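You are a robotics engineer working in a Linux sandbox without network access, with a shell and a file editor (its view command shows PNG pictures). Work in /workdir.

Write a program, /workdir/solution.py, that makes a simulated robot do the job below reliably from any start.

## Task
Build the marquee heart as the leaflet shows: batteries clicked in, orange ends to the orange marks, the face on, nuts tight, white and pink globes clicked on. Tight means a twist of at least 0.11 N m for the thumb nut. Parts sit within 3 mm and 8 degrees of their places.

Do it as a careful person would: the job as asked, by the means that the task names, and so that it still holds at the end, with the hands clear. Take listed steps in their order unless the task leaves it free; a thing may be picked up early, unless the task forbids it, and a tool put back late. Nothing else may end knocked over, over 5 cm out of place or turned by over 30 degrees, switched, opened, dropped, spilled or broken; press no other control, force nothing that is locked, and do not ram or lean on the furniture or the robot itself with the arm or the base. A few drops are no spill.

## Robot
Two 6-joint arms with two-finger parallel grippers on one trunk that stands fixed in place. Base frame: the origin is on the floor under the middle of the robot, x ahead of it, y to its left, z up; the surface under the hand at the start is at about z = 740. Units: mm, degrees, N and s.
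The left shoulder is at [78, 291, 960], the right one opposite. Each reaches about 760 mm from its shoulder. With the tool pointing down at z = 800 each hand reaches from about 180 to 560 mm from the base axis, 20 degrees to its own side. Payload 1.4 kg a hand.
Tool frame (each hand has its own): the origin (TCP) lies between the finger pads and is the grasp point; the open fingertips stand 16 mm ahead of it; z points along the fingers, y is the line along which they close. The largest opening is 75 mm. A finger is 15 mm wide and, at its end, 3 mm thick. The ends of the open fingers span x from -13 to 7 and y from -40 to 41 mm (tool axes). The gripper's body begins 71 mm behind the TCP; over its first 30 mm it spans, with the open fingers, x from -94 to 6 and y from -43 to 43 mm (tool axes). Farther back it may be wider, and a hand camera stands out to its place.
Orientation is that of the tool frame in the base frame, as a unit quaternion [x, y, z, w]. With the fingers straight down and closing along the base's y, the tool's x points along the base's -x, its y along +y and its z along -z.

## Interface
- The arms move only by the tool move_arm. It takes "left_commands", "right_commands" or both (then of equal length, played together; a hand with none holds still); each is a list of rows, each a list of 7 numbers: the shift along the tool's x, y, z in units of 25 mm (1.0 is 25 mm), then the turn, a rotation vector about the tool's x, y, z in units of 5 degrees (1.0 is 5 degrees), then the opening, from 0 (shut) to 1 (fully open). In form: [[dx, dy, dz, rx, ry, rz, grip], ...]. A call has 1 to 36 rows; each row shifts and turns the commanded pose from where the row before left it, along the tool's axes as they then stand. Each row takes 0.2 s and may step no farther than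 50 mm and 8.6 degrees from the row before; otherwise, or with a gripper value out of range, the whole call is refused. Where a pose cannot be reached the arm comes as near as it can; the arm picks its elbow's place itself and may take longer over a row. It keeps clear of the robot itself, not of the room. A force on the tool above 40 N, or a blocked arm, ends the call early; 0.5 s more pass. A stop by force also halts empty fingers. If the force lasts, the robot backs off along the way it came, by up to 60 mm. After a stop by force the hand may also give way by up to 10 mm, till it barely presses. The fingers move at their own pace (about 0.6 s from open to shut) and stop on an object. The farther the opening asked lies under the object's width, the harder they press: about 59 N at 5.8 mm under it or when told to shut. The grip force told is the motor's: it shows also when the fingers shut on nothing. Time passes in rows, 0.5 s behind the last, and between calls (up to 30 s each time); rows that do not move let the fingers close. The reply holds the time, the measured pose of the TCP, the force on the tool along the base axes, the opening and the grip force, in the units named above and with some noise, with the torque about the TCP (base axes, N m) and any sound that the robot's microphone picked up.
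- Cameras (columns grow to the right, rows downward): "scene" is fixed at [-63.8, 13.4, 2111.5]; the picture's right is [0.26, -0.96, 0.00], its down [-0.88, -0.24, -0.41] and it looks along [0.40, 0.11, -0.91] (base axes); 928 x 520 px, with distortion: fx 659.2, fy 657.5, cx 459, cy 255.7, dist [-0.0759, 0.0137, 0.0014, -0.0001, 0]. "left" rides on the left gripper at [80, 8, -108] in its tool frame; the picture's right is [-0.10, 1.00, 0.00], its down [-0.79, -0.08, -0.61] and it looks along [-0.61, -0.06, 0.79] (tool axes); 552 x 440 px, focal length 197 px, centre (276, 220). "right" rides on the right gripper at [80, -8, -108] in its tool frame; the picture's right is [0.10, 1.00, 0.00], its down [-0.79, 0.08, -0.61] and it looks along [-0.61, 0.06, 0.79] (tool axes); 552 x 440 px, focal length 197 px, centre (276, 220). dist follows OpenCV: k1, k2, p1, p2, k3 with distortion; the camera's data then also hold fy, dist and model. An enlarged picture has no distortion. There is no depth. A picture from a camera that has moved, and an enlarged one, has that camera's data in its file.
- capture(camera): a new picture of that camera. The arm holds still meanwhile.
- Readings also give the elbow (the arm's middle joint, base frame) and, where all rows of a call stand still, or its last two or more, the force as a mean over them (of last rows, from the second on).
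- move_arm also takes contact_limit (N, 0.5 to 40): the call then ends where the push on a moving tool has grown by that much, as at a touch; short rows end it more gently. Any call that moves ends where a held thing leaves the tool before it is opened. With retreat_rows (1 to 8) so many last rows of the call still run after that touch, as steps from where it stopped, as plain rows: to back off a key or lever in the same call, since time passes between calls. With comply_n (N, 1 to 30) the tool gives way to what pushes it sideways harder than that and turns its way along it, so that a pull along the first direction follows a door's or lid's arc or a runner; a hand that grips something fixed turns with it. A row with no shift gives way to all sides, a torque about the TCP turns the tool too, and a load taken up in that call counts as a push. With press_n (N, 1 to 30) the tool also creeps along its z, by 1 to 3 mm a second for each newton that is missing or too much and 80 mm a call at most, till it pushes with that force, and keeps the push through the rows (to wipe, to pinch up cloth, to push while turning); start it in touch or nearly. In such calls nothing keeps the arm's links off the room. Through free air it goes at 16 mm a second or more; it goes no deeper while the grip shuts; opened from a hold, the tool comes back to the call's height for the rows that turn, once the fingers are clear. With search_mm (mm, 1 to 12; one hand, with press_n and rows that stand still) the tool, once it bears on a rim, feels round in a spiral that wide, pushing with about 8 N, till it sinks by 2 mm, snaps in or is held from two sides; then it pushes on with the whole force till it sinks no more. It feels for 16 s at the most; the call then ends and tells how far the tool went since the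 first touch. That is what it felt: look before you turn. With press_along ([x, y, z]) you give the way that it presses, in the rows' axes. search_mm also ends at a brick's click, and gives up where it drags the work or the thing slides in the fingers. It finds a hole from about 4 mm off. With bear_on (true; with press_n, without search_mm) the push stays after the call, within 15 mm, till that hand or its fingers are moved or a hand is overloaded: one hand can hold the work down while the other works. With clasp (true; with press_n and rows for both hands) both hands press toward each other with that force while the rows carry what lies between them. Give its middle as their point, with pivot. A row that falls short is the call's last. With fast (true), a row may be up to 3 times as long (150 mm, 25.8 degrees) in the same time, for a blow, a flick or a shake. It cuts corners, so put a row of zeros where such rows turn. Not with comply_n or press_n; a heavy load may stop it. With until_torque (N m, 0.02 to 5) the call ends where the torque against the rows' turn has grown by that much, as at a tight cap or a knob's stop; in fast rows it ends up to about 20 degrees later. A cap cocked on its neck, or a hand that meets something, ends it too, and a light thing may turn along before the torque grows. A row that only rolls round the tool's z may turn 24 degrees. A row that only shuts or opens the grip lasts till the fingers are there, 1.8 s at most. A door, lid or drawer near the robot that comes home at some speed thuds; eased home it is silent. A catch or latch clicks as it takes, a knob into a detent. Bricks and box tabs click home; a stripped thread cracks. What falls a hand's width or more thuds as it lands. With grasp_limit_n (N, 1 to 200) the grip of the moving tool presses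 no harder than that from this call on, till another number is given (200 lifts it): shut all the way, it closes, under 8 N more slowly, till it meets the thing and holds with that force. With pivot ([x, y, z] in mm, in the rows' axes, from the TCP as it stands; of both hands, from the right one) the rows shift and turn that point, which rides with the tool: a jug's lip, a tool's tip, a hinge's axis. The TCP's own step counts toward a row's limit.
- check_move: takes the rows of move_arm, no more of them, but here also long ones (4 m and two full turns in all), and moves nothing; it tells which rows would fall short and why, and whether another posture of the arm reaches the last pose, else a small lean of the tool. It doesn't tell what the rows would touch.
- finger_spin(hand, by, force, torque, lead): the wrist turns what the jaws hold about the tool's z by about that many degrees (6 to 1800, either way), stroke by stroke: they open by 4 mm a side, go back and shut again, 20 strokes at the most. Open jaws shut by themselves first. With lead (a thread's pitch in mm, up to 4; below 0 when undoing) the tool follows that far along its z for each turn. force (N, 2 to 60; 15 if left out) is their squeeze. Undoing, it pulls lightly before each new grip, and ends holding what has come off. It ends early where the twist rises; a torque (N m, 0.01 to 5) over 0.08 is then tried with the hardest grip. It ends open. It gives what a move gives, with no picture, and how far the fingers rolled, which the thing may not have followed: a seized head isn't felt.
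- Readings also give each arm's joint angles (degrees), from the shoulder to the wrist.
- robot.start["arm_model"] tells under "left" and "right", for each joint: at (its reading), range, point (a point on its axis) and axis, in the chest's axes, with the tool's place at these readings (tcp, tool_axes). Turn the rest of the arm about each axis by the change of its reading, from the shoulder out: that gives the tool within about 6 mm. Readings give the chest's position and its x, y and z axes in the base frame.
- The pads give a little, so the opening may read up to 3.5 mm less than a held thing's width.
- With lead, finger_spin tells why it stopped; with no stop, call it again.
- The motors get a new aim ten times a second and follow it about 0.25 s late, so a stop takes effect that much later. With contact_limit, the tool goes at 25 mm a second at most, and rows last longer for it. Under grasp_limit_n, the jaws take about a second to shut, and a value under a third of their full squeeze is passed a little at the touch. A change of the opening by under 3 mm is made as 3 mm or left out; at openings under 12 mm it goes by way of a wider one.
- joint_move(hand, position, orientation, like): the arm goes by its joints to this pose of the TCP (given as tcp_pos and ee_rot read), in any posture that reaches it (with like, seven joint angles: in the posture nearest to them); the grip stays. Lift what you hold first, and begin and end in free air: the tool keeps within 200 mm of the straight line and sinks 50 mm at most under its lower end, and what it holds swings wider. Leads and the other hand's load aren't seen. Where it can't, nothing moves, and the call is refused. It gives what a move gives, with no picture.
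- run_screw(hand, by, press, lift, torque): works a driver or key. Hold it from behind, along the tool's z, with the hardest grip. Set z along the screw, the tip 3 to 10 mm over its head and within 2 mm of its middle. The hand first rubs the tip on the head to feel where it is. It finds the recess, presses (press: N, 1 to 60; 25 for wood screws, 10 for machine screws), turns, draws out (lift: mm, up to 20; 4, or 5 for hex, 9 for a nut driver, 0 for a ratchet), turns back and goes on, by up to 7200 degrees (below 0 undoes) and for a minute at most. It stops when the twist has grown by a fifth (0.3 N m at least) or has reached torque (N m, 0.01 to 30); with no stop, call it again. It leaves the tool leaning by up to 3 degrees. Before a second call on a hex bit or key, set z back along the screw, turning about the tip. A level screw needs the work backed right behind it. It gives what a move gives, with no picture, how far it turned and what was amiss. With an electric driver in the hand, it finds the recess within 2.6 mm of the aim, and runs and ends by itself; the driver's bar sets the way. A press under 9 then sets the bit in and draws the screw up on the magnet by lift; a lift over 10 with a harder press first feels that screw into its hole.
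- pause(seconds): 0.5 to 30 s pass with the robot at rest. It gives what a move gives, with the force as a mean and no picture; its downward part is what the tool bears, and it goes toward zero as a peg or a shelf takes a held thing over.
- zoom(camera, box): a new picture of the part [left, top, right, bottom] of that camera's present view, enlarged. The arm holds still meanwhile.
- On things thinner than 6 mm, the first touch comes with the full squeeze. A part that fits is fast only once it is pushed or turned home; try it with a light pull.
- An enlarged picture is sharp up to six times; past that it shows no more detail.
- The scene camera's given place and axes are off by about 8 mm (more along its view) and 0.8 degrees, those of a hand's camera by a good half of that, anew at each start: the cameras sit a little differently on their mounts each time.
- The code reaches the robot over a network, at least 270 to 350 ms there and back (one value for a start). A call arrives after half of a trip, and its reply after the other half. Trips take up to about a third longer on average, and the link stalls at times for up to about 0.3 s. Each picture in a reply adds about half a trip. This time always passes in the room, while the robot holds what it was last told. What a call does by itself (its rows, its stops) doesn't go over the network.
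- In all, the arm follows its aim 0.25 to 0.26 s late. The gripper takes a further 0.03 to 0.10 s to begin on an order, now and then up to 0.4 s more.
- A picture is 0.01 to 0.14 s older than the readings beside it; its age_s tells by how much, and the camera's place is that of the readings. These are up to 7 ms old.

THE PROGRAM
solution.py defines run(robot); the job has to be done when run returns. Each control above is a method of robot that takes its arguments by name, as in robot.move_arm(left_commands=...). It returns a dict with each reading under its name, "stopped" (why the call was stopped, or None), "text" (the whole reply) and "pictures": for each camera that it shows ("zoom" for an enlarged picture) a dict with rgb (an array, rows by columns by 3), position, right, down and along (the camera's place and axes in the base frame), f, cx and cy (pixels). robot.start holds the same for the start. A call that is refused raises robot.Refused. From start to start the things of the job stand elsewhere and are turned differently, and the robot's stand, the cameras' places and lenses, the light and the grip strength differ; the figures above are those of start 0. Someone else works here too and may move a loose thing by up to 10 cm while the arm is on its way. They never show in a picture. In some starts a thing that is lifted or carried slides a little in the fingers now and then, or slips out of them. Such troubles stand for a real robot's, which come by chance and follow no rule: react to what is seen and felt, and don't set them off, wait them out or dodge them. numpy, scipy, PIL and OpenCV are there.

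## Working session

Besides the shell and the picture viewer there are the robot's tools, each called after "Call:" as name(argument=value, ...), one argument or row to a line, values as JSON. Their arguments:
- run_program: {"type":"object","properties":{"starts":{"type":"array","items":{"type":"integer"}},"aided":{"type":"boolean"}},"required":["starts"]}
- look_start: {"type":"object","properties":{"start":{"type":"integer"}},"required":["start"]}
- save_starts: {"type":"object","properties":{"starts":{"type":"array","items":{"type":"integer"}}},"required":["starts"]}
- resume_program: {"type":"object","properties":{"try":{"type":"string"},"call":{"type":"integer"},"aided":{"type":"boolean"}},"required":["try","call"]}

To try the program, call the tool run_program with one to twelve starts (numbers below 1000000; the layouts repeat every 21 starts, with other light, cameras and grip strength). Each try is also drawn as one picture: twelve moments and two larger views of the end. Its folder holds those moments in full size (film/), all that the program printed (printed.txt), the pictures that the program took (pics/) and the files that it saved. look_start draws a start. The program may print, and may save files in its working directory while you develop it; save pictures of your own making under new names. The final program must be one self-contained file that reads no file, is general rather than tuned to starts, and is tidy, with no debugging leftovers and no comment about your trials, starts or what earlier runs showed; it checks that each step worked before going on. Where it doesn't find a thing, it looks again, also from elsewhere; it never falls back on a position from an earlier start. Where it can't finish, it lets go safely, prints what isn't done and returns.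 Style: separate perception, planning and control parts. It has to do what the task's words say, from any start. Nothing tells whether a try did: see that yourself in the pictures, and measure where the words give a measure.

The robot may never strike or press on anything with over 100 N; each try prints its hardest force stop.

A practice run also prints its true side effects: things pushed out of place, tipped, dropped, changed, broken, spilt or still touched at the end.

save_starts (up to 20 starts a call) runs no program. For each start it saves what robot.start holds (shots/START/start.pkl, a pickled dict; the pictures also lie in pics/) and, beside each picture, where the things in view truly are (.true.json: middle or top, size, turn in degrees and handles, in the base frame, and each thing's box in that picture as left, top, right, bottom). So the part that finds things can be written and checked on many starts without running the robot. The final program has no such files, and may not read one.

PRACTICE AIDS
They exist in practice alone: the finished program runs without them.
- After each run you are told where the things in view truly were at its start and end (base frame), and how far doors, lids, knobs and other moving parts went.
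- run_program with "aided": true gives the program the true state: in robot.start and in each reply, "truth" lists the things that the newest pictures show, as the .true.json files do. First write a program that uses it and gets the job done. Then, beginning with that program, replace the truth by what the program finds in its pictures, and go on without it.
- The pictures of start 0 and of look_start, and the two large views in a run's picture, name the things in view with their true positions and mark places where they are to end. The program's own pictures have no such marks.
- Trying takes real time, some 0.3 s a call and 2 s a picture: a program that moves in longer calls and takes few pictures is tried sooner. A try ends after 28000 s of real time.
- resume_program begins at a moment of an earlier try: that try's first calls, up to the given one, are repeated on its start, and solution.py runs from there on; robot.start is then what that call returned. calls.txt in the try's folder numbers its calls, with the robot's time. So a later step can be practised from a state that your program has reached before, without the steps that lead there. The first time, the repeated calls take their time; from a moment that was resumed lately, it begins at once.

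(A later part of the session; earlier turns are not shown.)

```bash
cd /workdir && cat src/30_planning.py; cat dev/log.py dev/e10.py tools/resume.sh tools/build.sh tools/show.sh
```

```text
# ======================================================================================
# Planning
# ======================================================================================


class Failed(Exception):
    """A step can't be done the way it was tried."""


@cache
def hand_points(opening):
    """Points all over the hand, closest together at the fingertips."""
    camera = carry(frame(about(Y, -37.6 * DEG), (80, 0, -108)), block((-12, 12), (-22, 22), (2, -24)))
    solids = hand_solids(opening) + [camera, block((-98, -70), (-47, 47), (-68, -119)),
                                     block((-84, -4), (-40, 40), (-150, -200))]
    points = []
    for solid in solids:
        spacing = 2.5 if solid[:, 2].max() > 0 else 7 if solid[:, 2].max() > -20 else 16
        shares = np.linspace(0, 1, 16)[:, None, None, None]
        cloud = (solid + shares * (solid[:, None] - solid)).reshape(-1, 3)
        points += [solid, cloud[np.unique(np.round(cloud / spacing), axis=0, return_index=True)[1]]]
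    return np.concatenate(points)


class Relief:
    """The height of all that stands on the table, for keeping the hand clear of it."""

    MARGINS = (1, 2, 3, 5, 8, 12, 18)

    def __init__(self, ground, solids):
        heights = np.zeros(GRID_SHAPE, np.uint8)
        for solid in sorted(solids, key=lambda corners: corners[:, 2].max()):
            cells = np.round(8 * (solid[:, :2] - GRID_ORIGIN)[:, ::-1]).astype(np.int32)
            cv2.fillConvexPoly(heights, cv2.convexHull(cells), round(solid[:, 2].max() - TABLE), shift=3)
        self.heights = heights = np.maximum(heights, ground)
        self.layers = []
        for step in np.diff((0,) + self.MARGINS):
            disc = cv2.getStructuringElement(cv2.MORPH_ELLIPSE, (2 * step + 1,) * 2)
            heights = cv2.add(cv2.dilate(heights, disc), int(step))
            self.layers.append(heights.ravel())

    def clearance(self, poses, points):
        """For each pose, the widest of the margins that its points keep (0 if none)."""
        result = []
        for some in np.array_split(poses, len(poses) // 200 + 1):
            placed = carry(some, points)
            cells = np.round(placed[..., :2] - GRID_ORIGIN).astype(int)
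            cells = np.ravel_multi_index((cells[..., 0], cells[..., 1]), GRID_SHAPE, mode="clip")
            above = np.minimum(placed[..., 2] - TABLE, WALL - 1)
            result.append(sum((above >= layer[cells]).all(-1) for layer in self.layers))
        return np.take((0,) + self.MARGINS, np.concatenate(result))


def tool_turns(tilts, directions=12, headings=24):
    """Orientations of the tool: all headings, leant over by these degrees in all directions."""
    leans = np.concatenate([at_height(circle(directions if tilt else 1), 0) * tilt * DEG for tilt in tilts])
    spins = about(Z, np.arange(headings) * 2 * np.pi / headings) @ TOOL_DOWN
    return (turn(leans)[:, None] @ spins).reshape(-1, 3, 3)


def anchored(rotations, point, place):
    """The poses with these rotations that bring a point of the tool to this place."""
    return frame(rotations, place - rotations @ np.asarray(point, float))


def line(start, goal, step):
    """Poses from start to goal (without start), a step of so many mm apart."""
    twist = twist_between(start, goal)
    count = int(max(length(twist[:3]), 300 * length(twist[3:])) / step) + 1
    return nudged(start, np.arange(1, count + 1)[:, None] / count * twist)


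def paced(path, step):
    """Picks one pose for each row of a move from a dense path, slowing down toward its ends."""
    twists = twist_between(path[:-1], path[1:])
    gone = np.cumsum(np.maximum(length(twists[:, :3]), 300 * length(twists[:, 3:])))
    steps = np.minimum(step, 7 + 0.9 * np.minimum(gone, gone[-1] - gone))
    rows = np.cumsum(np.diff(gone, prepend=0) / steps)
    marks = np.linspace(0, rows[-1], int(rows[-1]) + 2)[1:-1]
    return path[np.r_[np.searchsorted(rows, marks) + 1, -1]]


def route(model, relief, points, start, goal):
    """A dense path of the tool: up as far as needed, across, and down."""
    ends = model.solve(np.array([start, goal]))
    if np.isnan(ends).any():
        raise Failed("the place is out of reach")
    shares = np.linspace(0, 1, 3 + int(np.abs(ends[1] - ends[0]).sum() / (2 * DEG)))[:, None]
    swung = model.forward(ends[0] + shares * (ends[1] - ends[0]))
    straight = frame(rot(swung), pos(start) + shares * (pos(goal) - pos(start)))
    for across, height in product((straight, swung), range(20, 240, 8)):
        across = frame(rot(across), np.maximum(pos(across), (-np.inf, -np.inf, TABLE + height)))
        path = np.concatenate([[start], line(start, across[0], 3), across, line(across[-1], goal, 3)])
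        leeway = model.leeway(path)
        if leeway.min() >= min(leeway[0] - 1, 0) and relief.clearance(across, points).min() >= 12:
            return path
    raise Failed("there is no free way")


@dataclass
class Grip:
    """How a kind of thing is taken."""
    width: float  # of the thing between the fingers
    force: float
    holds: np.ndarray  # its poses in the tool frame
    costs: np.ndarray  # of each hold
    gaps: np.ndarray  # for each hold, how far the fingers open to get round the thing
    spins: int = 72  # how many turns about its own axis are tried
    cant: float = 3 * DEG  # how far the line between the fingers may be off the level


def leaning(degrees):
    """Turns of a thing in the tool frame: upright under an upright tool, then leant about the tool's y."""
    return about(Y, np.asarray(degrees) * DEG) @ TOOL_DOWN


def make_grips():
    lean, skew = np.array(list(product(np.arange(-142.5, 143, 7.5), range(-75, 76, 15)))).T
    globe = Grip(2 * BALL, 25, frame(leaning(lean) @ about(X, skew * DEG), (-1, 0, 8.5)),
                 np.interp(abs(skew), (0, 15, 30, 45), (0, 0.1, 0.5, 2)), np.interp(abs(skew), (15, 45), (35, 48)))

    def by_fingertips(lean, depth, aside=0):
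        """Holds in which the fingers' lowest corner is at a depth under the thing's origin."""
        angle = np.minimum(np.abs(lean), 45) * DEG
        rise = 5 * np.cos(angle) + 5.5 * np.sin(angle) - depth
        return frame(leaning(lean), (0, 0, 11)) @ frame(position=aside * X - rise[:, None] * Z)

    lean = np.arange(-180, 180, 7.5)
    nut = Grip(2 * NUT_RADIUS, 25, frame(leaning(lean), (0, 0, 10.5)), 0 * lean, 0 * lean + 31)

    lean = np.arange(-30, 31, 7.5)
    holds = np.concatenate([by_fingertips(lean, 4, aside) @ frame(about(Y, way * np.pi / 2))
                            for aside in (1, 3, 5) for way in (-1, 1)])
    battery = Grip(2 * CELL_RADIUS, 45, holds, np.zeros(len(holds)), np.full(len(holds), 23), cant=21 * DEG)

    points, normals = along_polygon(inset(OUTLINE, FACE_WALL / 2), 14)
    arms = points - (0, 14)
    twisting = np.abs(arms[:, 0] * normals[:, 1] - arms[:, 1] * normals[:, 0])
    costs = twisting / 40 + (points[:, 1] > -10) + length(arms) / 100
    usable = (twisting < 42) & (np.abs(points[:, 0]) > 22)
    walls = frame(about(Z, np.arctan2(-normals[:, 0], normals[:, 1])), at_height(points, FACE_HEIGHT))[usable]
    pinches = by_fingertips(np.arange(-30, 31, 10), 11)
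    holds = np.concatenate([pinch @ frame(about(Z, half)) @ inverse(walls) for pinch in pinches for half in (0, np.pi)])
    face = Grip(FACE_WALL, 200, holds, np.resize(costs[usable], len(holds)), np.full(len(holds), 15), 1, 25 * DEG)
    return {"white globe": globe, "pink globe": globe, "nut": nut, "battery": battery, "face": face}


GRIPS = make_grips()


def way_out(tools):
    """The direction nearest to upward in which the open fingers slide off a thing."""
    across = tools[..., :3, 1]
    return unit(Z - across * across[..., 2:])


def ways_to_hold(grip, pose):
    """The tool poses that hold a thing at this pose from above, and the number of the hold of each."""
    spun = pose @ frame(about(Z, np.arange(grip.spins) * 2 * np.pi / grip.spins))
    up = spun[:, 2, :3] @ np.swapaxes(rot(grip.holds), 1, 2)
    hold, spin = np.nonzero((np.abs(up[..., 1]) < np.sin(grip.cant)) & (up[..., 2] < -0.5) & (up[..., 0] < 0.75))
    return spun[spin] @ inverse(grip.holds[hold]), hold


def strain(model, tools):
    """A cost for tool poses that grows with their tilt and toward the limits of the arm."""
    leeway = np.minimum(model.leeway(tools), model.leeway(shifted(tools, 50 * Z)) + 1)
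    return np.where(leeway > 1.5, 4 / np.maximum(leeway, 1), np.inf) + 1.5 * (1 + tools[:, 2, 2])


def crowding(relief, tools, gaps):
    """A cost for tool poses that grows as the hand, opened by these gaps, comes near to anything."""
    costs = np.zeros(len(tools))
    for gap in set(gaps):
        points, these = hand_points(gap), gaps == gap
        tips = relief.clearance(tools[these], points[points[:, 2] > -12])
        rest = relief.clearance(tools[these], points[points[:, 2] <= -12])
        costs[these] = np.where((tips > 0) & (rest > 2), 1.5 / tips.clip(1) ** 2 + 3 / rest.clip(1), np.inf)
    return costs


class Station:
    """A pose of a thing with, for each arm and hold, the best tool pose for having it there."""

    def __init__(self, models, grip, pose, surcharge=0.0, gap=FULL_OPENING):
        self.grip, self.pose, self.checked = grip, pose, False
        self.gaps = np.minimum(grip.gaps, gap)
        self.tools, self.holds = ways_to_hold(grip, pose)
        self.prices = np.array([strain(model, self.tools) for model in models])
        self.prices += (surcharge + np.zeros((len(models), len(grip.holds))))[:, self.holds]
        self.tabulate()

    def tabulate(self):
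        self.costs = np.full((len(self.prices), len(self.grip.holds)), np.inf)
        for costs, prices in zip(self.costs, self.prices):
            np.minimum.at(costs, self.holds, prices)

    def check(self, relief):
        """Adds what the things around it cost."""
        live = np.isfinite(self.prices).any(0)
        self.prices[:, live] += crowding(relief, self.tools[live], self.gaps[self.holds[live]])
        self.checked = True
        self.tabulate()

    def tool(self, arm, hold):
        return self.tools[np.argmin(np.where(self.holds == hold, self.prices[arm], np.inf))]


@dataclass
class Transfer:
    """One arm takes a thing up and puts it down."""
    arm: int
    pick: np.ndarray  # tool poses
    place: np.ndarray
    gap: float
    target: np.ndarray  # the thing's pose at the end
    last: bool  # whether that is the goal
    cost: float  # of the whole chain of transfers that begins with this one


def plan_transfer(relief, sources, rests, goal, last_legs):
    """The first transfer of the cheapest chain from a source, by way of any rests, to the goal.

    last_legs tells from which poses a thing may be taken straight to the goal.
    """
    stations = sources + rests + [goal]
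    direct = np.array([0 if last_legs(station.pose) else np.inf for station in stations])
    while True:
        costs = np.array([(station.costs + (1 + goal.grip.costs) / 2).ravel() for station in stations], np.float32)
        legs = np.array([(row + costs).min(1) for row in costs])
        legs[:, :len(sources)] = np.inf
        legs[:, -1] += direct
        remaining = np.r_[np.full(len(stations) - 1, np.inf), 0]
        for _ in range(5):
            remaining[:-1] = (legs + remaining)[:-1].min(1)
        chain = [np.argmin(remaining[:len(sources)])]
        if np.isinf(remaining[chain[0]]):
            raise Failed("no hand can get at it")
        while stations[chain[-1]] is not goal:
            chain.append(np.argmin(legs[chain[-1]] + remaining))
        unchecked = [stations[i] for i in chain if not stations[i].checked]
        if not unchecked:
            arm, hold = np.unravel_index(np.argmin(costs[chain[0]] + costs[chain[1]]), goal.costs.shape)
            source, target = stations[chain[0]], stations[chain[1]]
            return Transfer(arm, source.tool(arm, hold), target.tool(arm, hold), source.gaps[hold], target.pose,
                            target is goal, remaining[chain[0]])
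        for station in unchecked:
            station.check(relief)


def free_spots(scene, relief, count=7):
    """Points on the table and the boards with room round them, each with the radius of that room."""
    uneven = (relief.heights != scene.level) | (cv2.morphologyEx(scene.level, cv2.MORPH_GRADIENT, np.ones((3, 3))) > 0)
    room = distance_from(uneven)[::4, ::4]
    x, y = np.moveaxis(GRID[::4, ::4], -1, 0)
    usable = (room > 17) & (x > scene.front + 55) & (x < 600) & (np.abs(y) < 480)
    merit = np.minimum(room, 60) + 0.3 * np.minimum(x - scene.front, 120) - 0.15 * np.abs(x - 400) - 0.1 * np.abs(y)
    found = []
    for lane in np.linspace(-390, 390, count):
        here = usable & (np.abs(y - lane) < 65)
        for _ in range(2 if abs(lane) < 150 else 1):
            if here.any():
                best = np.unravel_index(np.argmax(np.where(here, merit, -np.inf)), here.shape)
                found.append((np.array([x[best], y[best], TABLE + scene.level[::4, ::4][best]]), room[best]))
                here &= np.hypot(x - x[best], y - y[best]) > 70
    return found


def resting_poses(kind, spots):
    """The poses in which a thing can be put down on its way, each with a cost."""
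    poses = []
    for spot, room in spots:
        cost = 4 / room
        if kind == "nut":
            poses.append((frame(position=spot + HUB_END * Z), cost))
        if "globe" in kind:
            poses.append((frame(position=spot + NECK_END * Z), cost))
        if kind != "face" and room > 38:
            height = GRIPS[kind].width / 2
            poses += [(frame_along(axis, spot + height * Z), cost + 0.3) for axis in at_height(circle(12), 0)]
    return poses


def starting_poses(thing):
    """The poses by which a thing may be taken. A nut falls the last of the way when it is turned over."""
    if thing.kind != "nut" or thing.axis[2] > 0.7:
        return [thing.pose]
    ways = circle(8) if thing.axis[2] < -0.9 else [unit(thing.axis[:2])]
    tilt = angle_between(thing.axis, Z) - 20 * DEG
    return [thing.pose] + [frame_along(at_height(way * np.sin(tilt), np.cos(tilt)), thing.centre) for way in ways]


def aligned(tool, hold, goal, point, share=1.0):
    """The tool pose nearest to this one that gives a held thing the goal's axis (or a share of the turn
    to it) and brings a point of the thing to where the goal has it."""
    correction = turn(share * turn_vector(swing(rot(tool) @ axis_of(hold), axis_of(goal))))
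    return anchored(correction @ rot(tool), carry(hold, point), carry(goal, point))


def plan_stroke(models, relief, pose):
    """The arm and the clockwise run of tool poses that serve best to turn an upright nut at this pose."""
    grip, strokes = GRIPS["nut"], []
    spun = pose @ frame(about(Z, np.arange(0, -360, -8) * DEG))
    for hold in grip.holds[grip.holds[:, 2, 2] < -0.65]:
        tools = spun @ inverse(hold)
        near = crowding(relief, tools, np.full(len(tools), grip.gaps[0]))
        for arm, model in enumerate(models):
            costs = strain(model, tools) + near + 3 * (1 + hold[2, 2])
            for count in range(4, 21):
                runs = (np.arange(len(tools))[:, None] + np.arange(count)) % len(tools)
                run = runs[np.argmin(costs[runs].mean(1))]
                strokes.append((costs[run].mean() + 12 / count, arm, tools[run]))
    cost, arm, tools = min(strokes, key=lambda stroke: stroke[0])
    if np.isinf(cost):
        raise Failed("no hand can turn it")
    return arm, tools


def viewpoints(model, relief, target, pixel_row, distances, margin=18):
    """Tool poses that have the target in the middle of a row of the picture, and their lines of sight."""
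    sight = rot(model.mount) @ unit([0, pixel_row - 220, 197])
    turns = tool_turns((0, 10, 20, 30, 40, 50))
    poses = np.concatenate([anchored(turns, pos(model.mount) + far * sight, target) for far in distances])
    poses = poses[model.leeway(poses) > 5]
    poses = poses[relief.clearance(poses, hand_points(FULL_OPENING)) >= margin]
    return poses, rot(poses) @ sight


def survey_pose(model, relief, target):
    poses, sights = viewpoints(model, relief, target, 120, (330, 390))
    return poses[np.argmin(sights[:, 2] - 0.3 * poses[:, 1, 1] + poses[:, 2, 3] / 2000)]


def calibration_poses(model, relief, target, count):
    """A round of viewpoints that differ as much as they can in all the joints."""
    poses, sights = viewpoints(model, relief, target + 18 * Z, 160, (230, 290, 370))
    poses = poses[(sights[:, 2] < -np.cos(48 * DEG)) & (poses[:, 2, 3] > TABLE + 95)]
    q = model.solve(poses) * (2, 2, 2, 1.5, 1.5, 0.7)
    chosen = [np.argmin(length(q - q.mean(0)))]
    while len(chosen) < count:
        chosen.append(np.argmax(length(q[:, None] - q[chosen]).min(1) - length(pos(poses) - target) / 300))
    for i in range(1, count):
        chosen[i:] = sorted(chosen[i:], key=lambda k: length(q[k] - q[chosen[i - 1]]))
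    return poses[chosen]


def zoom_box(model, lens, tool, points, least=184):
    """The part of the hand camera's picture that holds these points."""
    seen = carry(inverse(tool @ model.mount), points)
    pixels = seen[:, :2] / np.maximum(seen[:, 2:], 1) * lens["f"] + (lens["cx"], lens["cy"])
    low, high = np.clip([pixels.min(0), pixels.max(0)], 0, PICTURE)
    size = PICTURE * np.clip(((high - low) / PICTURE).max(), least / PICTURE[0], 1)
    corner = np.clip((low + high - size) / 2, 0, PICTURE - size)
    return [round(v) for v in np.r_[corner, corner + size]]
import pickle, time, traceback
np.set_printoptions(precision=2,suppress=True,linewidth=200)
LOG=[]; TAG=[None]
def dbg(*a):
    with open('dbg.txt','a') as f: _print(f'[{len(LOG)-1}]',*a,file=f)
class Log:
    def __init__(s,robot): s.r=robot; s.start=robot.start; s.Refused=robot.Refused; s.add('start',{},robot.start)
    def add(s,n,k,r):
        d=dict(r); d['pictures']={c:{a:b for a,b in p.items() if a!='rgb'} for c,p in (r.get('pictures') or {}).items()}
        LOG.append(dict(name=n,args=k,reply=d,tag=TAG[0],real=time.time()))
        if r.get('stopped'): dbg('STOPPED',r['stopped'])
        for key in r:
            if 'sound' in key or 'heard' in key: dbg('SOUND',r[key])
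        if len(LOG)%50==0: s.save()
    def __getattr__(s,n):
        def f(**k):
            r=getattr(s.r,n)(**k); s.add(n,k,r); return r
        return f
    def save(s): pickle.dump(LOG,open('log.pkl','wb'))
_look=Arm.look
def _look2(s,*a,**k):
    v=_look(s,*a,**k); v.n=len(LOG)-1
    LOG[-1]['view']=dict(hand=s.hand,q=v.q,slack=v.slack,opening=v.opening,errors=s.model.errors.copy()); return v
Arm.look=_look2
_follow=Arm.follow
def _follow2(s,poses,*a,**k):
    r=_follow(s,poses,*a,**k); e=twist_between(np.asarray(poses)[-1],s.pose)
    LOG[-1]['move']=dict(hand=s.hand,miss=e,friction=s.friction.copy(),aim=s.aim,q=s.q,pose=s.pose,goal=np.asarray(poses)[-1]); return r
Arm.follow=_follow2
import io,zlib,base64
class _P(pickle.Pickler):
    def persistent_id(s,o):
        if isinstance(o,type) and globals().get(o.__name__) is o and o.__module__==Log.__module__: return o.__name__
        if isinstance(o,Log): return '@robot'
        if isinstance(o,list) and o and isinstance(o[0],View): return '@list'
def thaw(b,robot=None):
    class U(pickle.Unpickler):
        def persistent_load(s,k): return robot if k=='@robot' else [] if k=='@list' else globals()[k]
    return U(io.BytesIO(zlib.decompress(b))).load()
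_do=Job.do
def _do2(s,step):
    if step.done: return
    f=io.BytesIO(); _P(f).dump(s); open(f'state_{CALL0+len(LOG)-1}.bin','wb').write(zlib.compress(f.getvalue()))
    dbg('=====',step.name,'call',CALL0+len(LOG)-1,'t',s.arm.reply['time']); _do(s,step)
Job.do=_do2
CALL0=0; STATE=None
_print=print
def print(*a): _print(*a); dbg('PRINT',*a)
_run=run
def run(robot):
    robot=Log(robot)
    if STATE:
        Job.__init__=lambda s,r:s.__dict__.update(thaw(base64.b64decode(STATE),r).__dict__); Job.prepare=lambda s:None
    try: globals().get('main',_run)(robot)
    except Exception as e: dbg(traceback.format_exc()); print("CRASH",repr(e))
    finally: robot.save()
def brief(P): return f'{pos(P).round(1)} ax {axis_of(P).round(3)}'
def _wrap(cls,name,after):
    f=getattr(cls,name,None)
    if f is None: return
    def g(s,*a,**k):
        r=f(s,*a,**k); after(s,r,*a,**k); return r
    setattr(cls,name,g)
def _truth(kind,c):
    T=[t for t in LOG[-1]['reply'].get('truth') or [] if kind in t['name']]
    if T: t=min(T,key=lambda t:length(c-t['centre'])); return f"true {t['centre']} tilt {t['tilt']} yaw {t['yaw']}"
    return ''
_wrap(Workbench,'refresh',lambda s,r,t:dbg('refresh',t.kind,r,brief(t.pose),f'q{t.quality:.2f}',len(t.views),_truth(t.kind,t.centre)))
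_wrap(Workbench,'measure_hold',lambda s,r,*a:dbg('hold',brief(s.hold),r and f'q{r.share:.2f} n{r.count}',_truth(s.held.kind,pos(s.arm.pose))))
_wrap(Workbench,'measure',lambda s,r,k,p,*a:dbg('measure',k,(twist_between(p,r.pose)/[1,1,1,DEG,DEG,DEG]).round(2),f'q{r.share:.2f} n{r.count}'))
_wrap(Arm,'set_fingers',lambda s,r,g,**k:dbg('fingers',g,'->',s.opening,s.reply[s.hand+'_grasp_force']))
_wrap(Arm,'push',lambda s,r,P,pt,W,*a,**k:dbg('push',W[-1],'off',(carry(s.pose,pt)-carry(np.reshape(P,(-1,4,4))[-1],pt)).round(1),'F',s.force,'M',s.torque,'w',s.opening))
_wrap(Arm,'settle',lambda s,r,P,pt,*a,**k:dbg('settle',(carry(s.pose,pt)-carry(P,pt)).round(2),(twist_between(P,s.pose)[3:]/DEG).round(2)))

_wrap(Workbench,'plan',lambda s,r,t,*a:dbg('plan',t.kind,'LR'[r.arm],f'{r.cost:.1f} pick',brief(r.pick),'place',brief(r.place),'last' if r.last else f'rest az {r.target[2,2]:.0f}'))
_wrap(Workbench,'get_ready',lambda s,r:dbg('stock',r,[(t.kind[0],*t.centre.round().astype(int).tolist(),round(float(t.axis[2]),1),round(float(t.quality),2)) for t in s.scene.parts]))
_wrap(Workbench,'search',lambda s,r,k,*a:dbg('SEARCH',k,a,[t.centre.round().tolist() for t in s.scene.loose(k)]))
_wrap(Job,'inspect',lambda s,r,st,*a:dbg('inspect',(r/[1,1,1,DEG,DEG,DEG]).round(1),_truth(st.kind,st.part.centre)))
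_wrap(Job,'height_over',lambda s,r,*a:dbg('height',round(r,1)))
_init=Failed.__init__
def _init2(s,*a): _init(s,*a); dbg('FAILED',*a,'<',' '.join(f.name for f in traceback.extract_stack()[-2:-12:-1] if f.name!='g'))
Failed.__init__=_init2
_tighten=Job.tighten
def _t2(s,step,height):
    try: _tighten(s,step,height)
    except Failed as e: dbg('tighten failed',e); s.arm.set_fingers(31); s.slide(shifted(s.arm.pose,40*Z))
    if step.name!='nut 3': return
    c=step.part.centre; n,planned=plan_stroke(s.models,s.relief(step.part),step.part.pose); s.use(s.arms[n]); A=s.arm; pt=carry(inverse(planned[0]),c); planned=planned[6:13]
    s.go(shifted(planned[0],30*Z),31)
    try:
      for g in (8,16,24,35,200):
        st=shifted(planned,pos(s.measure_box()@step.seat)-c); s.slide(st[0],7); dbg('GRIP',g); A.set_fingers(0,grasp_limit_n=g)
        A.push(st[0],pt,downward(4,8)); A.push(st[:3],pt,downward(8,8,8),0); A.push(st[3:],pt,downward(8,8,8,8),0); A.push(st[-1],pt,downward(8),4); A.push(st[-1],pt,downward(3,0)); A.set_fingers(31)
    except Failed as e: A.set_fingers(31)
    s.slide(shifted(A.pose,40*Z))
Job.tighten=_t2
_ls=leaflet_steps
def leaflet_steps(): S=_ls(); return S[:9]+S[12:14]
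#!/bin/bash
# resume.sh RUN CALL [dev files]: dev build that goes on from runs/RUN/state_CALL.bin
cd /workdir; python3 -c "
import base64
print('CALL0=$2; STATE=%r'%base64.b64encode(open('runs/$1/state_$2.bin','rb').read()).decode())" > /tmp/state.py
shift 2; tools/build.sh dev/log.py /tmp/state.py "$@"
#!/bin/bash
# build.sh [dev files...]  -> solution.py (src only when no argument is given)
cd /workdir
python - "$@" <<'P'
import sys,glob
parts=[open(f).read().strip('\n') for f in sorted(glob.glob('src/*.py'))+sys.argv[1:]]
open('solution.py','w').write('\n\n\n'.join(parts)+'\n')
compile(open('solution.py').read(),'solution.py','exec')
P
#!/bin/bash
# show.sh RUN FROM TO [grep -v pattern]
awk -v a=$2 -v b=$3 '{n=substr($1,2)+0} n>=a && n<=b' /workdir/runs/$1/dbg.txt | grep -vE "${4:-fingers|settle}" | sed -E 's/push \[ *[0-9.]+ +[0-9.]+ +(-?[0-9.]+)[^]]*\]/push \1/; s/ +/ /g; s/ do _do2.*//; s/\[ /[/g; s/ \]/]/g; s/0\.([0-9]{2})/.\1/g' | cut -c1-${W:-150}
```

```bash
cd /workdir && tools/show.sh 018_start2 199 343 | head -90; ls runs/018_start2; cat runs/018_start2/printed.txt | tail -20
```

```text
[199] inspect [-0.7 -0.4 0.9 -0.2 -0.1 -0.1] true [471.0, 161.0, 775.0] tilt 0 yaw 88.0
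[199] ===== nut 1 call 199 t 403.6
[199] plan nut L 1.9 pick [335.9 193. 761.6] ax [.03 .01 -1.] place [514.6 161.5 791.2] ax [0. 0. -1.] last
[201] refresh nut True [336.6 192.6 751.9] ax [0. 0. 1.] q.87 1 
[201] plan nut L 1.9 pick [336.2 191.3 762.3] ax [.04 .12 -.99] place [514. 160.2 791.1] ax [.06 .12 -.99] last
[203] refresh nut True [337.5 192.8 750.9] ax [-.01 -.01 1.] q.68 2 
[209] hold [-0.5 -0.2 12.6] ax [.16 .01 -.99] q.67 n82 
[211] hold [-0.3 -0.2 12.3] ax [.12 -.01 -.99] q.91 n83 
[212] measure heart [.67 -.65 -.82 .11 -.28 .02] q.97 n236
[214] height 4.0
[215] push -3. off [-1.8 -0.1 -0.1] F [-2.2 0.5 3.7] M [-.02 -.09 .07] w 19.7
[215] height 4.0
[218] measure heart [-.26 -.07 -.87 .07 -.31 .14] q.98 n241
[219] inspect [-0.4 0.2 3.9 0.3 0.2 -0.7] 
[221] measure heart [-.23 -.34 -.52 -0.2 -.05 -.02] q.96 n226
[224] push -5 off [-1.1 1.1 -4.2] F [3.2 -0.3 4.6] M [-.04 -.04 -.02] w 20.0
[225] push 0 off [-0.7 0.8 -3.8] F [0.5 -1. -1.] M [-.04 -.05 .06] w 20.0
[228] measure heart [-0.3 0.4 -.81 -.19 -.02 .05] q.95 n229
[231] push -5 off [-0.7 0. -0.5] F [3.1 -1.2 6.5] M [-.04 -.02 .01] w 19.7
[232] push 0 off [-0.2 0. 0.3] F [5.4 -2.4 -0.2] M [.03 .02 .07] w 19.7
[235] measure heart [.21 -.23 -.52 -.21 -.02 .01] q.95 n228
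[238] push -5 off [-0.8 1.9 -2.6] F [3.3 -0.6 6.8] M [-.05 -.06 .08] w 20.0
[239] push 0 off [-0.4 1.8 -2.3] F [4.5 -2.1 0.3] M [.05 .02 .03] w 20.0
[242] measure heart [-.21 .59 -.57 -.14 -.03 -.05] q.95 n229
[245] push -5 off [-0.4 0.9 -1.4] F [5.1 -1.6 4.5] M [-.07 -.06 .04] w 20.0
[246] push 0 off [0.3 0.7 -0.6] F [5.5 -1.8 -0.2] M [-.07 .05 .02] w 20.0
[249] measure heart [0.6 -.59 -.57 -.16 -.02 -.03] q.97 n230
[252] push -5 off [-1.1 1.6 -1.8] F [1.7 -0.9 5.] M [-.09 -.02 .05] w 20.0
[253] push 0 off [-0.8 1.3 -1.6] F [-1.1 0.1 -0.3] M [-.07 .01 0.] w 20.0
[256] measure heart [.04 .26 -.34 -.17 -.03 .04] q.98 n226
[259] push -5 off [-0.4 0.5 -1.5] F [3.8 -1.3 4.8] M [-.08 -.06 .04] w 19.7
[260] push 0 off [-0.2 0.4 -1.1] F [1.7 -0.7 0.2] M [.02 .11 .02] w 19.7
[263] measure heart [-.09 .02 -.55 -.15 -.02 -0.] q.97 n225
[266] push -5 off [-1. 0.8 -3.] F [2.7 -0.7 5.1] M [-.06 -.02 .05] w 19.7
[267] push 0 off [-0.4 0.6 -2.4] F [-1.7 0.5 -1.3] M [-.03 -.04 .03] w 19.7
[270] measure heart [-.07 -.05 -.46 -.16 -.05 -.01] q.96 n227
[273] push -5 off [-1. 2.4 -3.3] F [2.8 -1.7 5.7] M [-.02 -.04 .04] w 20.0
[274] push 0 off [-0.7 2.3 -2.7] F [3.1 -1.5 -0.9] M [.01 .09 .03] w 20.0
[277] measure heart [-.52 .51 -.63 -.15 -0.1 .19] q.94 n223
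[280] push -5 off [-0.7 1.9 -2.9] F [-1. 0.4 4.5] M [-.11 -.12 .04] w 20.0
[281] push 0 off [-0.6 1.8 -2.7] F [0. 0.9 -1.1] M [-.01 .05 .05] w 20.0
[284] measure heart [-.46 .22 -.57 -.19 -0.1 .11] q.93 n224
[287] push -5 off [-0.7 2.2 -3.8] F [1.6 -0.7 5.] M [.01 -0.1 .02] w 20.0
[288] push 0 off [-0.6 1.5 -3.] F [7.8 -2.5 -1.3] M [0. .19 .03] w 20.0
[291] measure heart [.08 -.01 -.34 -.23 -.14 .09] q.94 n218
[294] push -5 off [-1. 1. -3.5] F [1.8 -0.5 6.2] M [-.01 -.12 .06] w 19.7
[295] push 0 off [-0.8 0.8 -3.4] F [-2.7 0.5 -0.8] M [.01 -.06 .04] w 19.7
[298] measure heart [-.42 .49 -0.7 -.23 -.13 .09] q.94 n221
[301] push -5 off [-0.6 1.7 -4.] F [3. -1.5 5.1] M [.06 -.02 .05] w 19.7
[302] push 0 off [-0.2 1.5 -3.4] F [1.8 -1.6 -1.6] M [.01 -0.1 .07] w 19.7
[305] measure heart [-.55 .31 -.53 -.22 -.12 .07] q.95 n220
[308] push -5 off [-0.6 7.8 -4.] F [3.7 -0.7 6.] M [-.02 -.06 .09] w 20.0
[309] push 0 off [-0.3 7.4 -3.8] F [3.3 0.2 -0.6] M [0. -.07 .04] w 20.0
[312] measure heart [-.13 .15 -.74 -0.2 -.11 0.1] q.94 n218
[315] push -5 off [-0.6 13.6 -3.6] F [2.2 0.2 4.7] M [-.01 .01 .09] w 20.0
[316] push 0 off [-0.3 13.5 -3.5] F [5. 1.6 0.6] M [0. 0. .04] w 20.0
[319] measure heart [-0.4 .24 -.43 -.19 -0.1 .13] q.94 n220
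[322] push -5 off [-0.5 14.8 -4.1] F [-1.2 1.7 3.3] M [0. -.01 0.1] w 20.0
[323] push 0 off [-0.2 14.3 -4.] F [4. 0.2 -0.2] M [.03 -.02 .03] w 20.0
[326] measure heart [-.63 .29 -.58 -.21 -.13 .07] q.95 n215
[329] push -5 off [-0.4 10.6 -4.4] F [-2. 1.1 4.2] M [.06 -.09 .14] w 20.0
[330] push 0 off [-0.1 10.3 -3.7] F [4.1 -1.9 0.3] M [.13 .03 .09] w 20.0
[333] measure heart [-0. .46 -.76 -0.2 -.06 .07] q.94 n218
[336] push -5 off [-1. 13.3 -3.9] F [5.1 -0.6 6.5] M [-.05 0. 0.1] w 20.0
[337] push 0 off [-0.6 12.9 -3.6] F [2.4 0. -0.4] M [.12 .02 .04] w 20.0
[339] FAILED it doesn't get tight < tighten _t2 screw_nut_on
[339] tighten failed it doesn't get tight
[342] measure heart [-.46 .35 -.38 -.24 .05 .22] q.96 n248
[343] inspect [-0.1 0.1 -0.1 0.1 -0.3 -0.3] 
[343] ===== nut 2 call 343 t 737.5
[343] plan nut L 2.2 pick [247.5 -63.9 761.2] ax [-.28 -.03 -.96] place [445.5 219.2 790.8] ax [-.02 -.26 -.97] last
calls.txt
dbg.txt
film
film.png
log.pkl
pics
printed.txt
solution.py
state_156.bin
state_177.bin
state_199.bin
state_343.bin
state_478.bin
state_692.bin
state_79.bin
state_815.bin
state_862.bin
state_924.bin
state_964.bin
battery 1: it doesn't find its seat
white globe 1: it isn't clear how it lies
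white globe 1: it isn't clear how it lies
The heart is built.
```

```bash
cd /workdir && tools/show.sh 018_start2 620 692 | head -70; sed -n 228,262p runs/018_start2/calls.txt | cut -c1-150
```

```text
[620] push -5 off [0.8 13.8 -3.9] F [1.9 0.9 5.] M [-.05 .02 .14] w 19.4
[621] push 0 off [1.1 13.6 -3.4] F [2.5 0.3 -0.7] M [.05 -.06 .09] w 19.4
[624] measure heart [-.12 -.13 -.53 -0.1 -.06 -.13] q.86 n210
[627] push -5 off [0.6 12.6 -3.8] F [3.1 0. 4.2] M [-.07 -.03 .11] w 20.2
[628] push 0 off [0.9 12.3 -3.3] F [1.7 0.5 0.3] M [.08 -.02 .05] w 20.2
[631] measure heart [-.48 .22 -.59 -.16 -.02 -.12] q.87 n211
[634] push -5 off [0.1 8.6 -3.6] F [2.3 -0.6 5.1] M [.04 -.04 .09] w 20.2
[635] push 0 off [0.4 8.4 -3.4] F [3. -0.9 0.8] M [.04 .02 .08] w 20.2
[637] FAILED it doesn't get tight < tighten _t2 screw_nut_on
[637] tighten failed it doesn't get tight
[641] measure heart [-.06 -.19 -.71 -.06 .13 -.23] q.95 n267
[642] GRIP 8
[644] push -8 off [-3. 2.3 -3.7] F [-2.3 0.7 8.] M [-.09 -0.1 -.04] w 20.2
[645] push -8 off [-3.6 3.3 -3.6] F [-0.2 -0.1 7.3] M [-.01 -.06 .13] w 20.5
[646] push -8 off [-5.3 5.9 -3.8] F [-0.5 0.1 7.9] M [.01 -.08 .07] w 20.5
[647] push -8 off [-5.4 5.7 -3.8] F [-0.5 -0.6 7.5] M [-.02 -.05 0.1] w 20.5
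[648] push 0 off [-5.1 5.4 -3.2] F [2.9 -0.6 -0.6] M [-.01 .05 .09] w 20.5
[650] measure heart [.05 .66 -.89 .03 .05 -.14] q.95 n218
[652] GRIP 16
[654] push -8 off [-2.6 3.1 -3.] F [-0.4 -0.5 8.5] M [0. -.04 -.01] w 20.0
[655] push -8 off [-4.2 4.2 -3.2] F [-0.8 -0.3 7.9] M [.08 -.09 .18] w 20.2
[656] push -8 off [-4.4 5.9 -3.3] F [2.6 -1.2 7.8] M [.03 -.19 .14] w 20.5
[657] push -8 off [-4.5 5.9 -3.4] F [1.5 -1.2 8.5] M [.04 -.07 .15] w 20.5
[658] push 0 off [-4. 5.5 -3.] F [1.1 0.3 0.5] M [-.05 .02 .11] w 20.5
[660] measure heart [.08 1.91 -.76 0.1 .02 -.11] q.95 n210
[662] GRIP 24
[664] push -8 off [-2.8 2.3 -2.8] F [0.2 -0.7 8.2] M [.02 -.08 .04] w 19.7
[665] push -8 off [-3.8 3.3 -3.6] F [-4. 0.5 6.9] M [.06 -.16 .24] w 20.0
[666] push -8 off [-3.8 5.1 -3.4] F [1.7 -1. 8.7] M [.01 -.13 .27] w 20.0
[667] push -8 off [-4. 4.8 -3.6] F [-0.1 0.4 9.] M [-.03 -.11 .23] w 20.0
[668] push 0 off [-3.6 4.7 -2.9] F [0.2 -0.2 -0.5] M [.02 -.07 .18] w 20.0
[670] measure heart [.13 1.39 -.73 .15 -0. -.09] q.95 n210
[672] GRIP 35
[674] push -8 off [-3.5 4.1 -2.5] F [3.1 -1.7 8.7] M [-.07 -0.1 .03] w 19.7
[675] push -8 off [-3.8 4.5 -3.5] F [-4.1 0.6 7.2] M [.04 -.13 .24] w 19.7
[676] push -8 off [-2.1 4.1 -3.3] F [1. -0.8 7.4] M [.02 -.11 .29] w 19.7
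[677] push -8 off [-2. 4.1 -3.3] F [0. -0.2 8.] M [0. -.11 .24] w 19.7
[678] push 0 off [-1.6 4.1 -3.1] F [1.7 -1. 0.4] M [.03 -.02 .24] w 19.7
[680] measure heart [.24 2.23 -.89 .07 .01 -.42] q.95 n206
[682] GRIP 200
[684] push -8 off [-2.6 3.5 -3.] F [-2.1 1.1 8.3] M [-.06 -.11 .04] w 19.7
[685] push -8 off [-0.9 3.7 -2.9] F [-2.7 -0.5 7.6] M [.11 -.01 .27] w 19.2
[686] push -8 off [-1.8 5.5 -3.3] F [-4.4 -0.1 8.7] M [.03 -.16 .28] w 19.4
[687] push -8 off [-1.9 4.6 -3.2] F [-1.4 -0.1 8.3] M [.01 -.21 .21] w 19.4
[688] push 0 off [-1.9 4.2 -3.] F [0.9 -1. 0.1] M [-.08 -.03 .17] w 19.4
[691] measure heart [-.07 2.54 -.71 -.07 -.05 -.19] q.98 n228
[692] inspect [0. 0.1 0. -0. -0.1 -0.5] 
[692] ===== white globe 1 call 692 t 1543.1
[692] plan white globe L 4.9 pick [311.6 114. 759.9] ax [-.37 -.38 -.85] place [350.9 328.2 767.] ax [.16 -.59 -.79] rest az 1
228 459.7 s zoom
229 461.2 s move_arm
230 463.3 s move_arm
231 468.4 s move_arm
232 469.8 s move_arm
233 471.3 s move_arm
234 476.6 s move_arm
235 476.9 s zoom
236 478.4 s move_arm
237 480.8 s move_arm
238 485.9 s move_arm
239 487.4 s move_arm
240 488.8 s move_arm
241 494.1 s move_arm
242 494.5 s zoom
243 495.9 s move_arm
244 498.0 s move_arm
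245 503.1 s move_arm
246 504.6 s move_arm
247 506.1 s move_arm
248 511.4 s move_arm
249 511.7 s zoom
250 513.3 s move_arm
251 515.3 s move_arm
252 520.4 s move_arm
253 521.9 s move_arm
254 523.3 s move_arm
255 528.6 s move_arm
256 528.9 s zoom
257 530.4 s move_arm
258 532.5 s move_arm
259 537.5 s move_arm
260 539.0 s move_arm
261 540.5 s move_arm
262 545.7 s move_arm
```

```bash
cd /workdir && cat dev/mock.py dev/t_plan.py dev/load.py dev/t_look.py dev/t_stock.py dev/dry.py tools/rep.py; ls runs
```

```text
exec(open('/workdir/dev/load.py').read())
def layout(s):
    st=pickle.load(open(f'/workdir/shots/{s}/start.pkl','rb')); T=json.load(open(f'/workdir/shots/{s}/pics/000_scene.true.json'))['things']
    S=Scene(); rng=np.random.default_rng(s)
    for t in T:
        c=np.array(t['centre'])
        if 'back' in t['name']: S.box=Thing('box',frame(about(Z,t['yaw']*DEG),at_height(c,TABLE)))
        elif 'face' in t['name']: S.face=Thing('face',frame(about(Z,t['yaw']*DEG),at_height(c,TABLE)))
        elif 'batt' in t['name']: S.parts.append(Thing('battery',frame_along(X,c)))
        elif 'globe' in t['name']:
            a=about(Z,rng.uniform(0,7))@about(Y,t['tilt']*DEG)@Z; S.parts.append(Thing(t['name'],frame_along(a,c+0.5*Z+3.6*a*(t['tilt']<10))))
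    x,y=np.moveaxis(GRID,-1,0); far=max([S.box.centre[0]+170]+[t.centre[0]+28 for t in S.parts if abs(t.centre[1]-S.box.centre[1])<200])
    S.ground=np.maximum(S.walls,np.uint8((2.2*(x-far)*(abs(y-S.box.centre[1])<230)).clip(0,255)))
    S.open_table=(S.ground<30)&(x>[t for t in S.parts if t.kind=='battery'][0].centre[0]-80)
    return S,[ArmModel(h,st) for h in('left','right')],st
exec(open('/workdir/dev/mock.py').read())
for s in map(int,sys.argv[1:]):
    S,M,st=layout(s); B=Job.__new__(Job); B.scene=S; B.models=M; B.held=None; S.front=int(GRID[S.open_table][:,0].min()); out=[]; t0=time.time(); n=0
    for k,a in enumerate((Z,at_height(circle(7)[s%7],0),-Z)): S.parts.append(Thing('nut',frame_along(a,free_spots(S,B.relief())[k][0]+10*Z)))
    for step in leaflet_steps():
        if step.kind=='battery': step.seat=frame_along(X,pos(step.seat))
        if not S.loose(step.kind): continue
        t=B.choose(step.kind); txt=step.kind[0]+':'
        try:
            for i in range(6):
                p=B.plan(t,S.box.pose@step.seat); n+=1; txt+='LR'[p.arm]; t.pose=p.target
                if i==0: c=p.cost
                if p.last: break
            txt+=f'{c:.0f}'
            if step.kind=='nut': a,T=plan_stroke(M,B.relief(t),t.pose); txt+=f'({"LR"[a]}{len(T)},{np.degrees(np.arccos(-T[0,2,2].clip(-1,1))):.0f})'
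        except Failed as e: txt+=f'!!{t.centre.round()}'
        t.seat=step.seat; S.move_box(S.box.pose); out.append(txt)
    print(s,' '.join(out),f'{(time.time()-t0)/n:.1f}s',flush=True)
import glob as _g
for _f in sorted(_g.glob('/workdir/src/*.py')): exec(compile(open(_f).read(),_f,'exec'))
import pickle, json, time, os, sys
from PIL import Image
np.set_printoptions(precision=2,suppress=True,linewidth=200)
def load_run(run,calibrated=False):
    d='/workdir/runs/'+run; log=pickle.load(open(d+'/log.pkl','rb')); st=log[0]['reply']
    models={h:ArmModel(h,st) for h in ('left','right')}; views=[]
    for n,e in enumerate(log):
        if 'view' in e:
            if calibrated is True or calibrated is False or n in calibrated: views.append(load_view(run,log,n,None if calibrated else models))
    return log,models,views
def load_view(run,log,n,models=None):
    e=log[n]; w=e['view']; (k,p),=e['reply']['pictures'].items(); p=dict(p)
    files=sorted((f for f in os.listdir(f'/workdir/runs/{run}/pics') if f.endswith('.png')),key=lambda f:int(f.split('_')[0]))
    files=[f for f in files if int(f.split('_')[0])>0]; i=sum(len(x['reply']['pictures']) for x in log[1:n])
    p['rgb']=np.array(Image.open(f'/workdir/runs/{run}/pics/{files[i]}'))
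    if models: m=models[w['hand']]
    else: m=ArmModel(w['hand'],log[0]['reply']); m.errors=w['errors']
    v=View(p,grey_of(np.array(Image.open(f'/workdir/runs/{run}/pics/000_{m.hand}.png'))),m,w['q'],w['slack'],w['opening']); v.n=n; v.tag=e['tag']; v.truth=e['reply'].get('truth'); v.run=run; return v
def sheet(images,out,cols=3,scale=1.0):
    h,w=images[0].shape[:2]; images=[np.ascontiguousarray(i if i.ndim==3 else np.dstack([i]*3)).astype(np.uint8) for i in images]
    images=[cv2.resize(i,(int(w*scale),int(h*scale)),interpolation=cv2.INTER_AREA) for i in images]
    images+=[images[0]*0]*(-len(images)%cols)
    Image.fromarray(np.vstack([np.hstack(images[i:i+cols]) for i in range(0,len(images),cols)])).save(out)
RUNS=['011_start%d'%s for s in (0,3,8,17,26,31,35)]
def draw(v,items,others=()):
    im=np.ascontiguousarray(v.rgb.copy())
    for kind,pose in items:
        p,n,w=SHAPES[kind].edges(v,pose,others)
        for u in v.project(p): cv2.circle(im,tuple(np.round(u*8).astype(int)),8,(0,255,0),-1,cv2.LINE_AA,3)
    return im
def true_heart(log,name):
    t=[t for t in log[0]['reply']['truth'] if name in t['name']][0]
    return frame(about(Z,t['yaw']*DEG),at_height(t['centre'],TABLE))
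def calib_run(r):
    log,M,V=load_run(r); S={'box':[],'face':[]}; raw=[]
    for v in V:
        if v.tag in('box','face'):
            s=find_heart(v,v.tag,pos(true_heart(log,v.tag)),120); raw.append(round(s.share,2))
            if s.share>0.5: S[v.tag].append(s)
    P=calibrate(list(M.values()),list(S.values()))
    for v in V: v.place()
    S={k:[fit([v],SHAPES[k],p,spread_of(3,3,1,1)) for v in V if v.tag==k] for k,p in zip(S,P)}
    P=calibrate(list(M.values()),list(S.values()))
    for v in V: v.place()
    return log,M,V,S,P,raw
def cal_run(r):
    log,M,V=load_run(r); E,P=pickle.load(open('/workdir/dev/CAL.pkl','rb'))[r]
    for h in M: M[h].errors=E[h]
    for v in V: v.place()
    return log,M,V,P
CRUNS=[r for r in RUNS if not r.endswith('t8')]
# replays the refresh / hold looks of logged runs: t_look.py r|h KIND RUN...
exec(open('/workdir/dev/load.py').read()); import re,io,zlib
def thaw(f):
    class U(pickle.Unpickler):
        def persistent_load(s,k): return None if k=='@robot' else [] if k=='@list' else globals()[k]
    return U(io.BytesIO(zlib.decompress(open(f,'rb').read()))).load()
def vecs(l): return [np.array(x.replace(',',' ').split(),float) for x in re.findall(r'\[([-\d., e]+)\]',l)]
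if __name__=='__main__':
  mode,want=sys.argv[1:3]; ims=[]
  for run in sys.argv[3:]:
    d='/workdir/runs/'+run; log=pickle.load(open(d+'/log.pkl','rb')); t=None; hold=None
    for l in open(d+'/dbg.txt'):
        if l[0]!='[': continue
        n=int(l[1:l.index(']')])
        if '=====' in l: S=thaw(d+'/state_%s.bin'%l.split('call ')[1].split()[0]).scene; kind=[k for k in GRIPS if k in l][0]; allp=S.parts
        if ' refresh ' in l: hold=None; last=frame_along(vecs(l)[2],vecs(l)[1])
        if mode=='r' and ' refresh ' in l and want in kind:
            v=load_view(run,log,n); c=vecs(l)[1]
            if t is None or length(t.centre-c)>12: t=Thing(kind,frame_along(-Z if kind!='battery' else X,c))
            S.parts=[p for p in allp if length(p.centre-c)>18]+[t]; t0=time.time(); ok=S.recheck(v,t)
            print(n,kind[0],ok,t.centre.round(1),f'tilt {angle_between(t.axis,Z)/DEG:.0f} (was {angle_between(vecs(l)[2],Z)/DEG:.0f}) az {np.arctan2(*t.axis[1::-1])/DEG:.0f} q{t.quality:.2f} v{len(t.views)} {time.time()-t0:.1f}s',l[l.find('tilt'):].split('yaw')[0].strip())
        if mode=='h' and ' hold ' in l and want in kind:
            v=load_view(run,log,n); first=hold is None
            if first:
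                k=max(i for i in range(n) if 'grasp_limit_n' in log[i]['args']); P=frame(position=pos(last)) if last[2,2]>.85 else last
                hold=inverse(log[k-1]['move']['pose'])@P; cnt=0
            cnt+=1
            if cnt>3: continue
            s=fit_held(v,kind,hold,1.7 if first else .7); h=inverse(v.tool)@s.pose
            print(n,kind[0],'F' if first else ' ',pos(h).round(1),axis_of(h),'d',(pos(h)-pos(hold)).round(1),f'{angle_between(axis_of(h),axis_of(hold))/DEG:.0f} q{s.share:.2f} tilt {angle_between(axis_of(s.pose),Z)/DEG:.0f}',l[l.find('tilt'):].split('yaw')[0].strip()); hold=h; ims.append(draw(v,[(kind,s.pose)]))
  if ims: sheet(ims[:16],'/tmp/m.png',4,.6)
exec(open('/workdir/dev/load.py').read())
ims=[]
for r in CRUNS:
    log,M,V,P=cal_run(r); t0=time.time(); S=Scene(); S.box,S.face=Thing('box',P[0]),Thing('face',P[1])
    W=[v for v in V if v.tag in('wide','survey')]; S.map_table(W); t1=time.time()
    T=[t for t in log[0]['reply']['truth'] if 'globe' in t['name']]; off=twist_between(true_heart(log,'box'),P[0])[:3]
    im=np.clip(mosaic(W,10)*160,0,255).astype(np.uint8); e=cv2.morphologyEx(np.minimum(S.ground,20)+30*np.uint8(S.open_table),cv2.MORPH_GRADIENT,np.ones((2,2)))>3; im[e]=(0,255,0)
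    out=[]
    for kind in ('white globe','pink globe','nut','battery'):
        F=S.spot_things([v for v in W if v.tag=='survey'],kind); S.parts+=F; out.append(f'\n  {kind} {len(F)}:')
        for t in F:
            u=min(T,key=lambda u:length(u['centre']+off-t.centre))
            out.append(f"q{t.quality:.2f} z{t.centre[2]-740:.0f} t{angle_between(t.axis,Z)/DEG:.0f}"+(f"/{u['tilt']}" if length(u['centre']+off-t.centre)<14 else '')+',')
            a,b=((p[:2]-GRID_ORIGIN)[::-1].astype(int) for p in (t.centre,t.centre-25*t.axis)); cv2.line(im,a,b,(0,0,255),2); cv2.circle(im,a,18,(0,0,255),1)
    print(r,round(t1-t0,1),round(time.time()-t1,1),*out)
    ims.append(im[140:,100:1300][::-1,::-1])
sheet(ims,'/tmp/m1.png',2,0.55)
# dry run of the built solution.py with perception and physics stubbed out: dry.py START...
import sys,os,pickle,json,time
exec(compile(open('/workdir/solution.py').read(),'solution.py','exec')); os.makedirs('/tmp/dry',exist_ok=True); os.chdir('/tmp/dry'); os.system('rm -f /tmp/dry/*')
exec(open('/workdir/dev/mock.py').read().split('\n',1)[1])
N=[0,0]; JOB=[None]
def command(s,aims,hold,**o):
    rows=s.rows_through(aims); N[0]+=1; N[1]+=len(rows)+hold+4
    assert (length(rows[:,:3])<=2).all() and (length(rows[:,3:])<=1.72).all()
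    if len(aims) and s.model.leeway(s.model.forward(np.array(aims))).min()<-1.5: sys.stdout.write(' LIMIT%.0f'%s.model.leeway(s.model.forward(np.array(aims))).min())
    s.aim=[s.aim,*aims][-1]; s.heard+='snap'; return {'time':0,s.hand+'_grasp_force':0}
def note(s,r):
    s.reply=r; h=JOB[0] and JOB[0].held; s.opening=max(s.grip*75,GRIPS[h.kind if h else 'nut'].width if s.grip==0 else 0); s.force=np.zeros(3); s.torque=np.array([0,0,.3*(N[0]%11==0)])
def follow(s,poses,touching=False):
    q=s.joints_for(poses); s.note(s.command(q,1)); s.q=q[-1]; s.slack=np.zeros(6)
Arm.command,Arm.note,Arm.follow=command,note,follow
def look(s,points=None,least=184):
    if points is not None: zoom_box(s.model,s.lens,s.pose,points,least)
    N[0]+=1; return View(s.robot.start['pictures'][s.hand],s.tint,s.model,s.q,s.slack,s.opening)
Arm.look=look
def fit(views,shape,guess,*a,**k): return Sighting(views[-1],None,guess,None,100,1.)
def spots(*a): return []
def identify(views,kind,spot,*a,**k): return Thing(kind,min(JOB[0].scene.parts,key=lambda t:length(t.centre-spot)).pose,1.)
def locate_heart(views,kind,*a): return JOB[0].scene.face if kind=='face' else JOB[0].scene.box
def get_ready(B):
    JOB[0]=B; B.scene=S; S.front=int(GRID[S.open_table][:,0].min())
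    for k,a in enumerate((Z,at_height(circle(7)[s%7],0),Z)): S.parts.append(Thing('nut',frame_along(a,free_spots(S,B.relief())[k+1][0]+10*Z)))
    return [X,X]
Workbench.get_ready=get_ready
class R: Refused=KeyError
for s in map(int,sys.argv[1:]):
    S,_,R.start=layout(s); JOB[0]=None; N[:]=0,0; t0=time.time(); sys.stdout.write(f'{s}: '); run(R); sys.stdout.write(f'   calls {N[0]} sim {N[1]*.2:.0f}s cpu {time.time()-t0:.0f}s\n')
def edit(path,*pairs):
    path='/workdir/'+path; s=open(path).read()
    for a,b in zip(pairs[::2],pairs[1::2]):
        if isinstance(a,tuple):
            i=s.index(a[0]); j=s.index(a[1],i+1) if a[1] else len(s); s=s[:i]+b+s[j:]
        else:
            assert s.count(a)==1,(s.count(a),a); s=s.replace(a,b)
    open(path,'w').write(s)
G,PE,PL,C,J=['src/'+n+'.py' for n in '10_geometry 20_perception 30_planning 40_control 50_job'.split()]
003_start12
005_start12
006_start1
006_start10
006_start20
007_start12
008_start12
008_start4
009_start12
010_start0
010_start3
011_start0
011_start12
011_start17
011_start26
011_start3
011_start31
011_start35
011_start8
012_start1
012_start4
013_start1
013_start22
014_start1
014_start4
015_start4
016_start1
016_start4
017_start2
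017_start8
018_start2
018_start8
```

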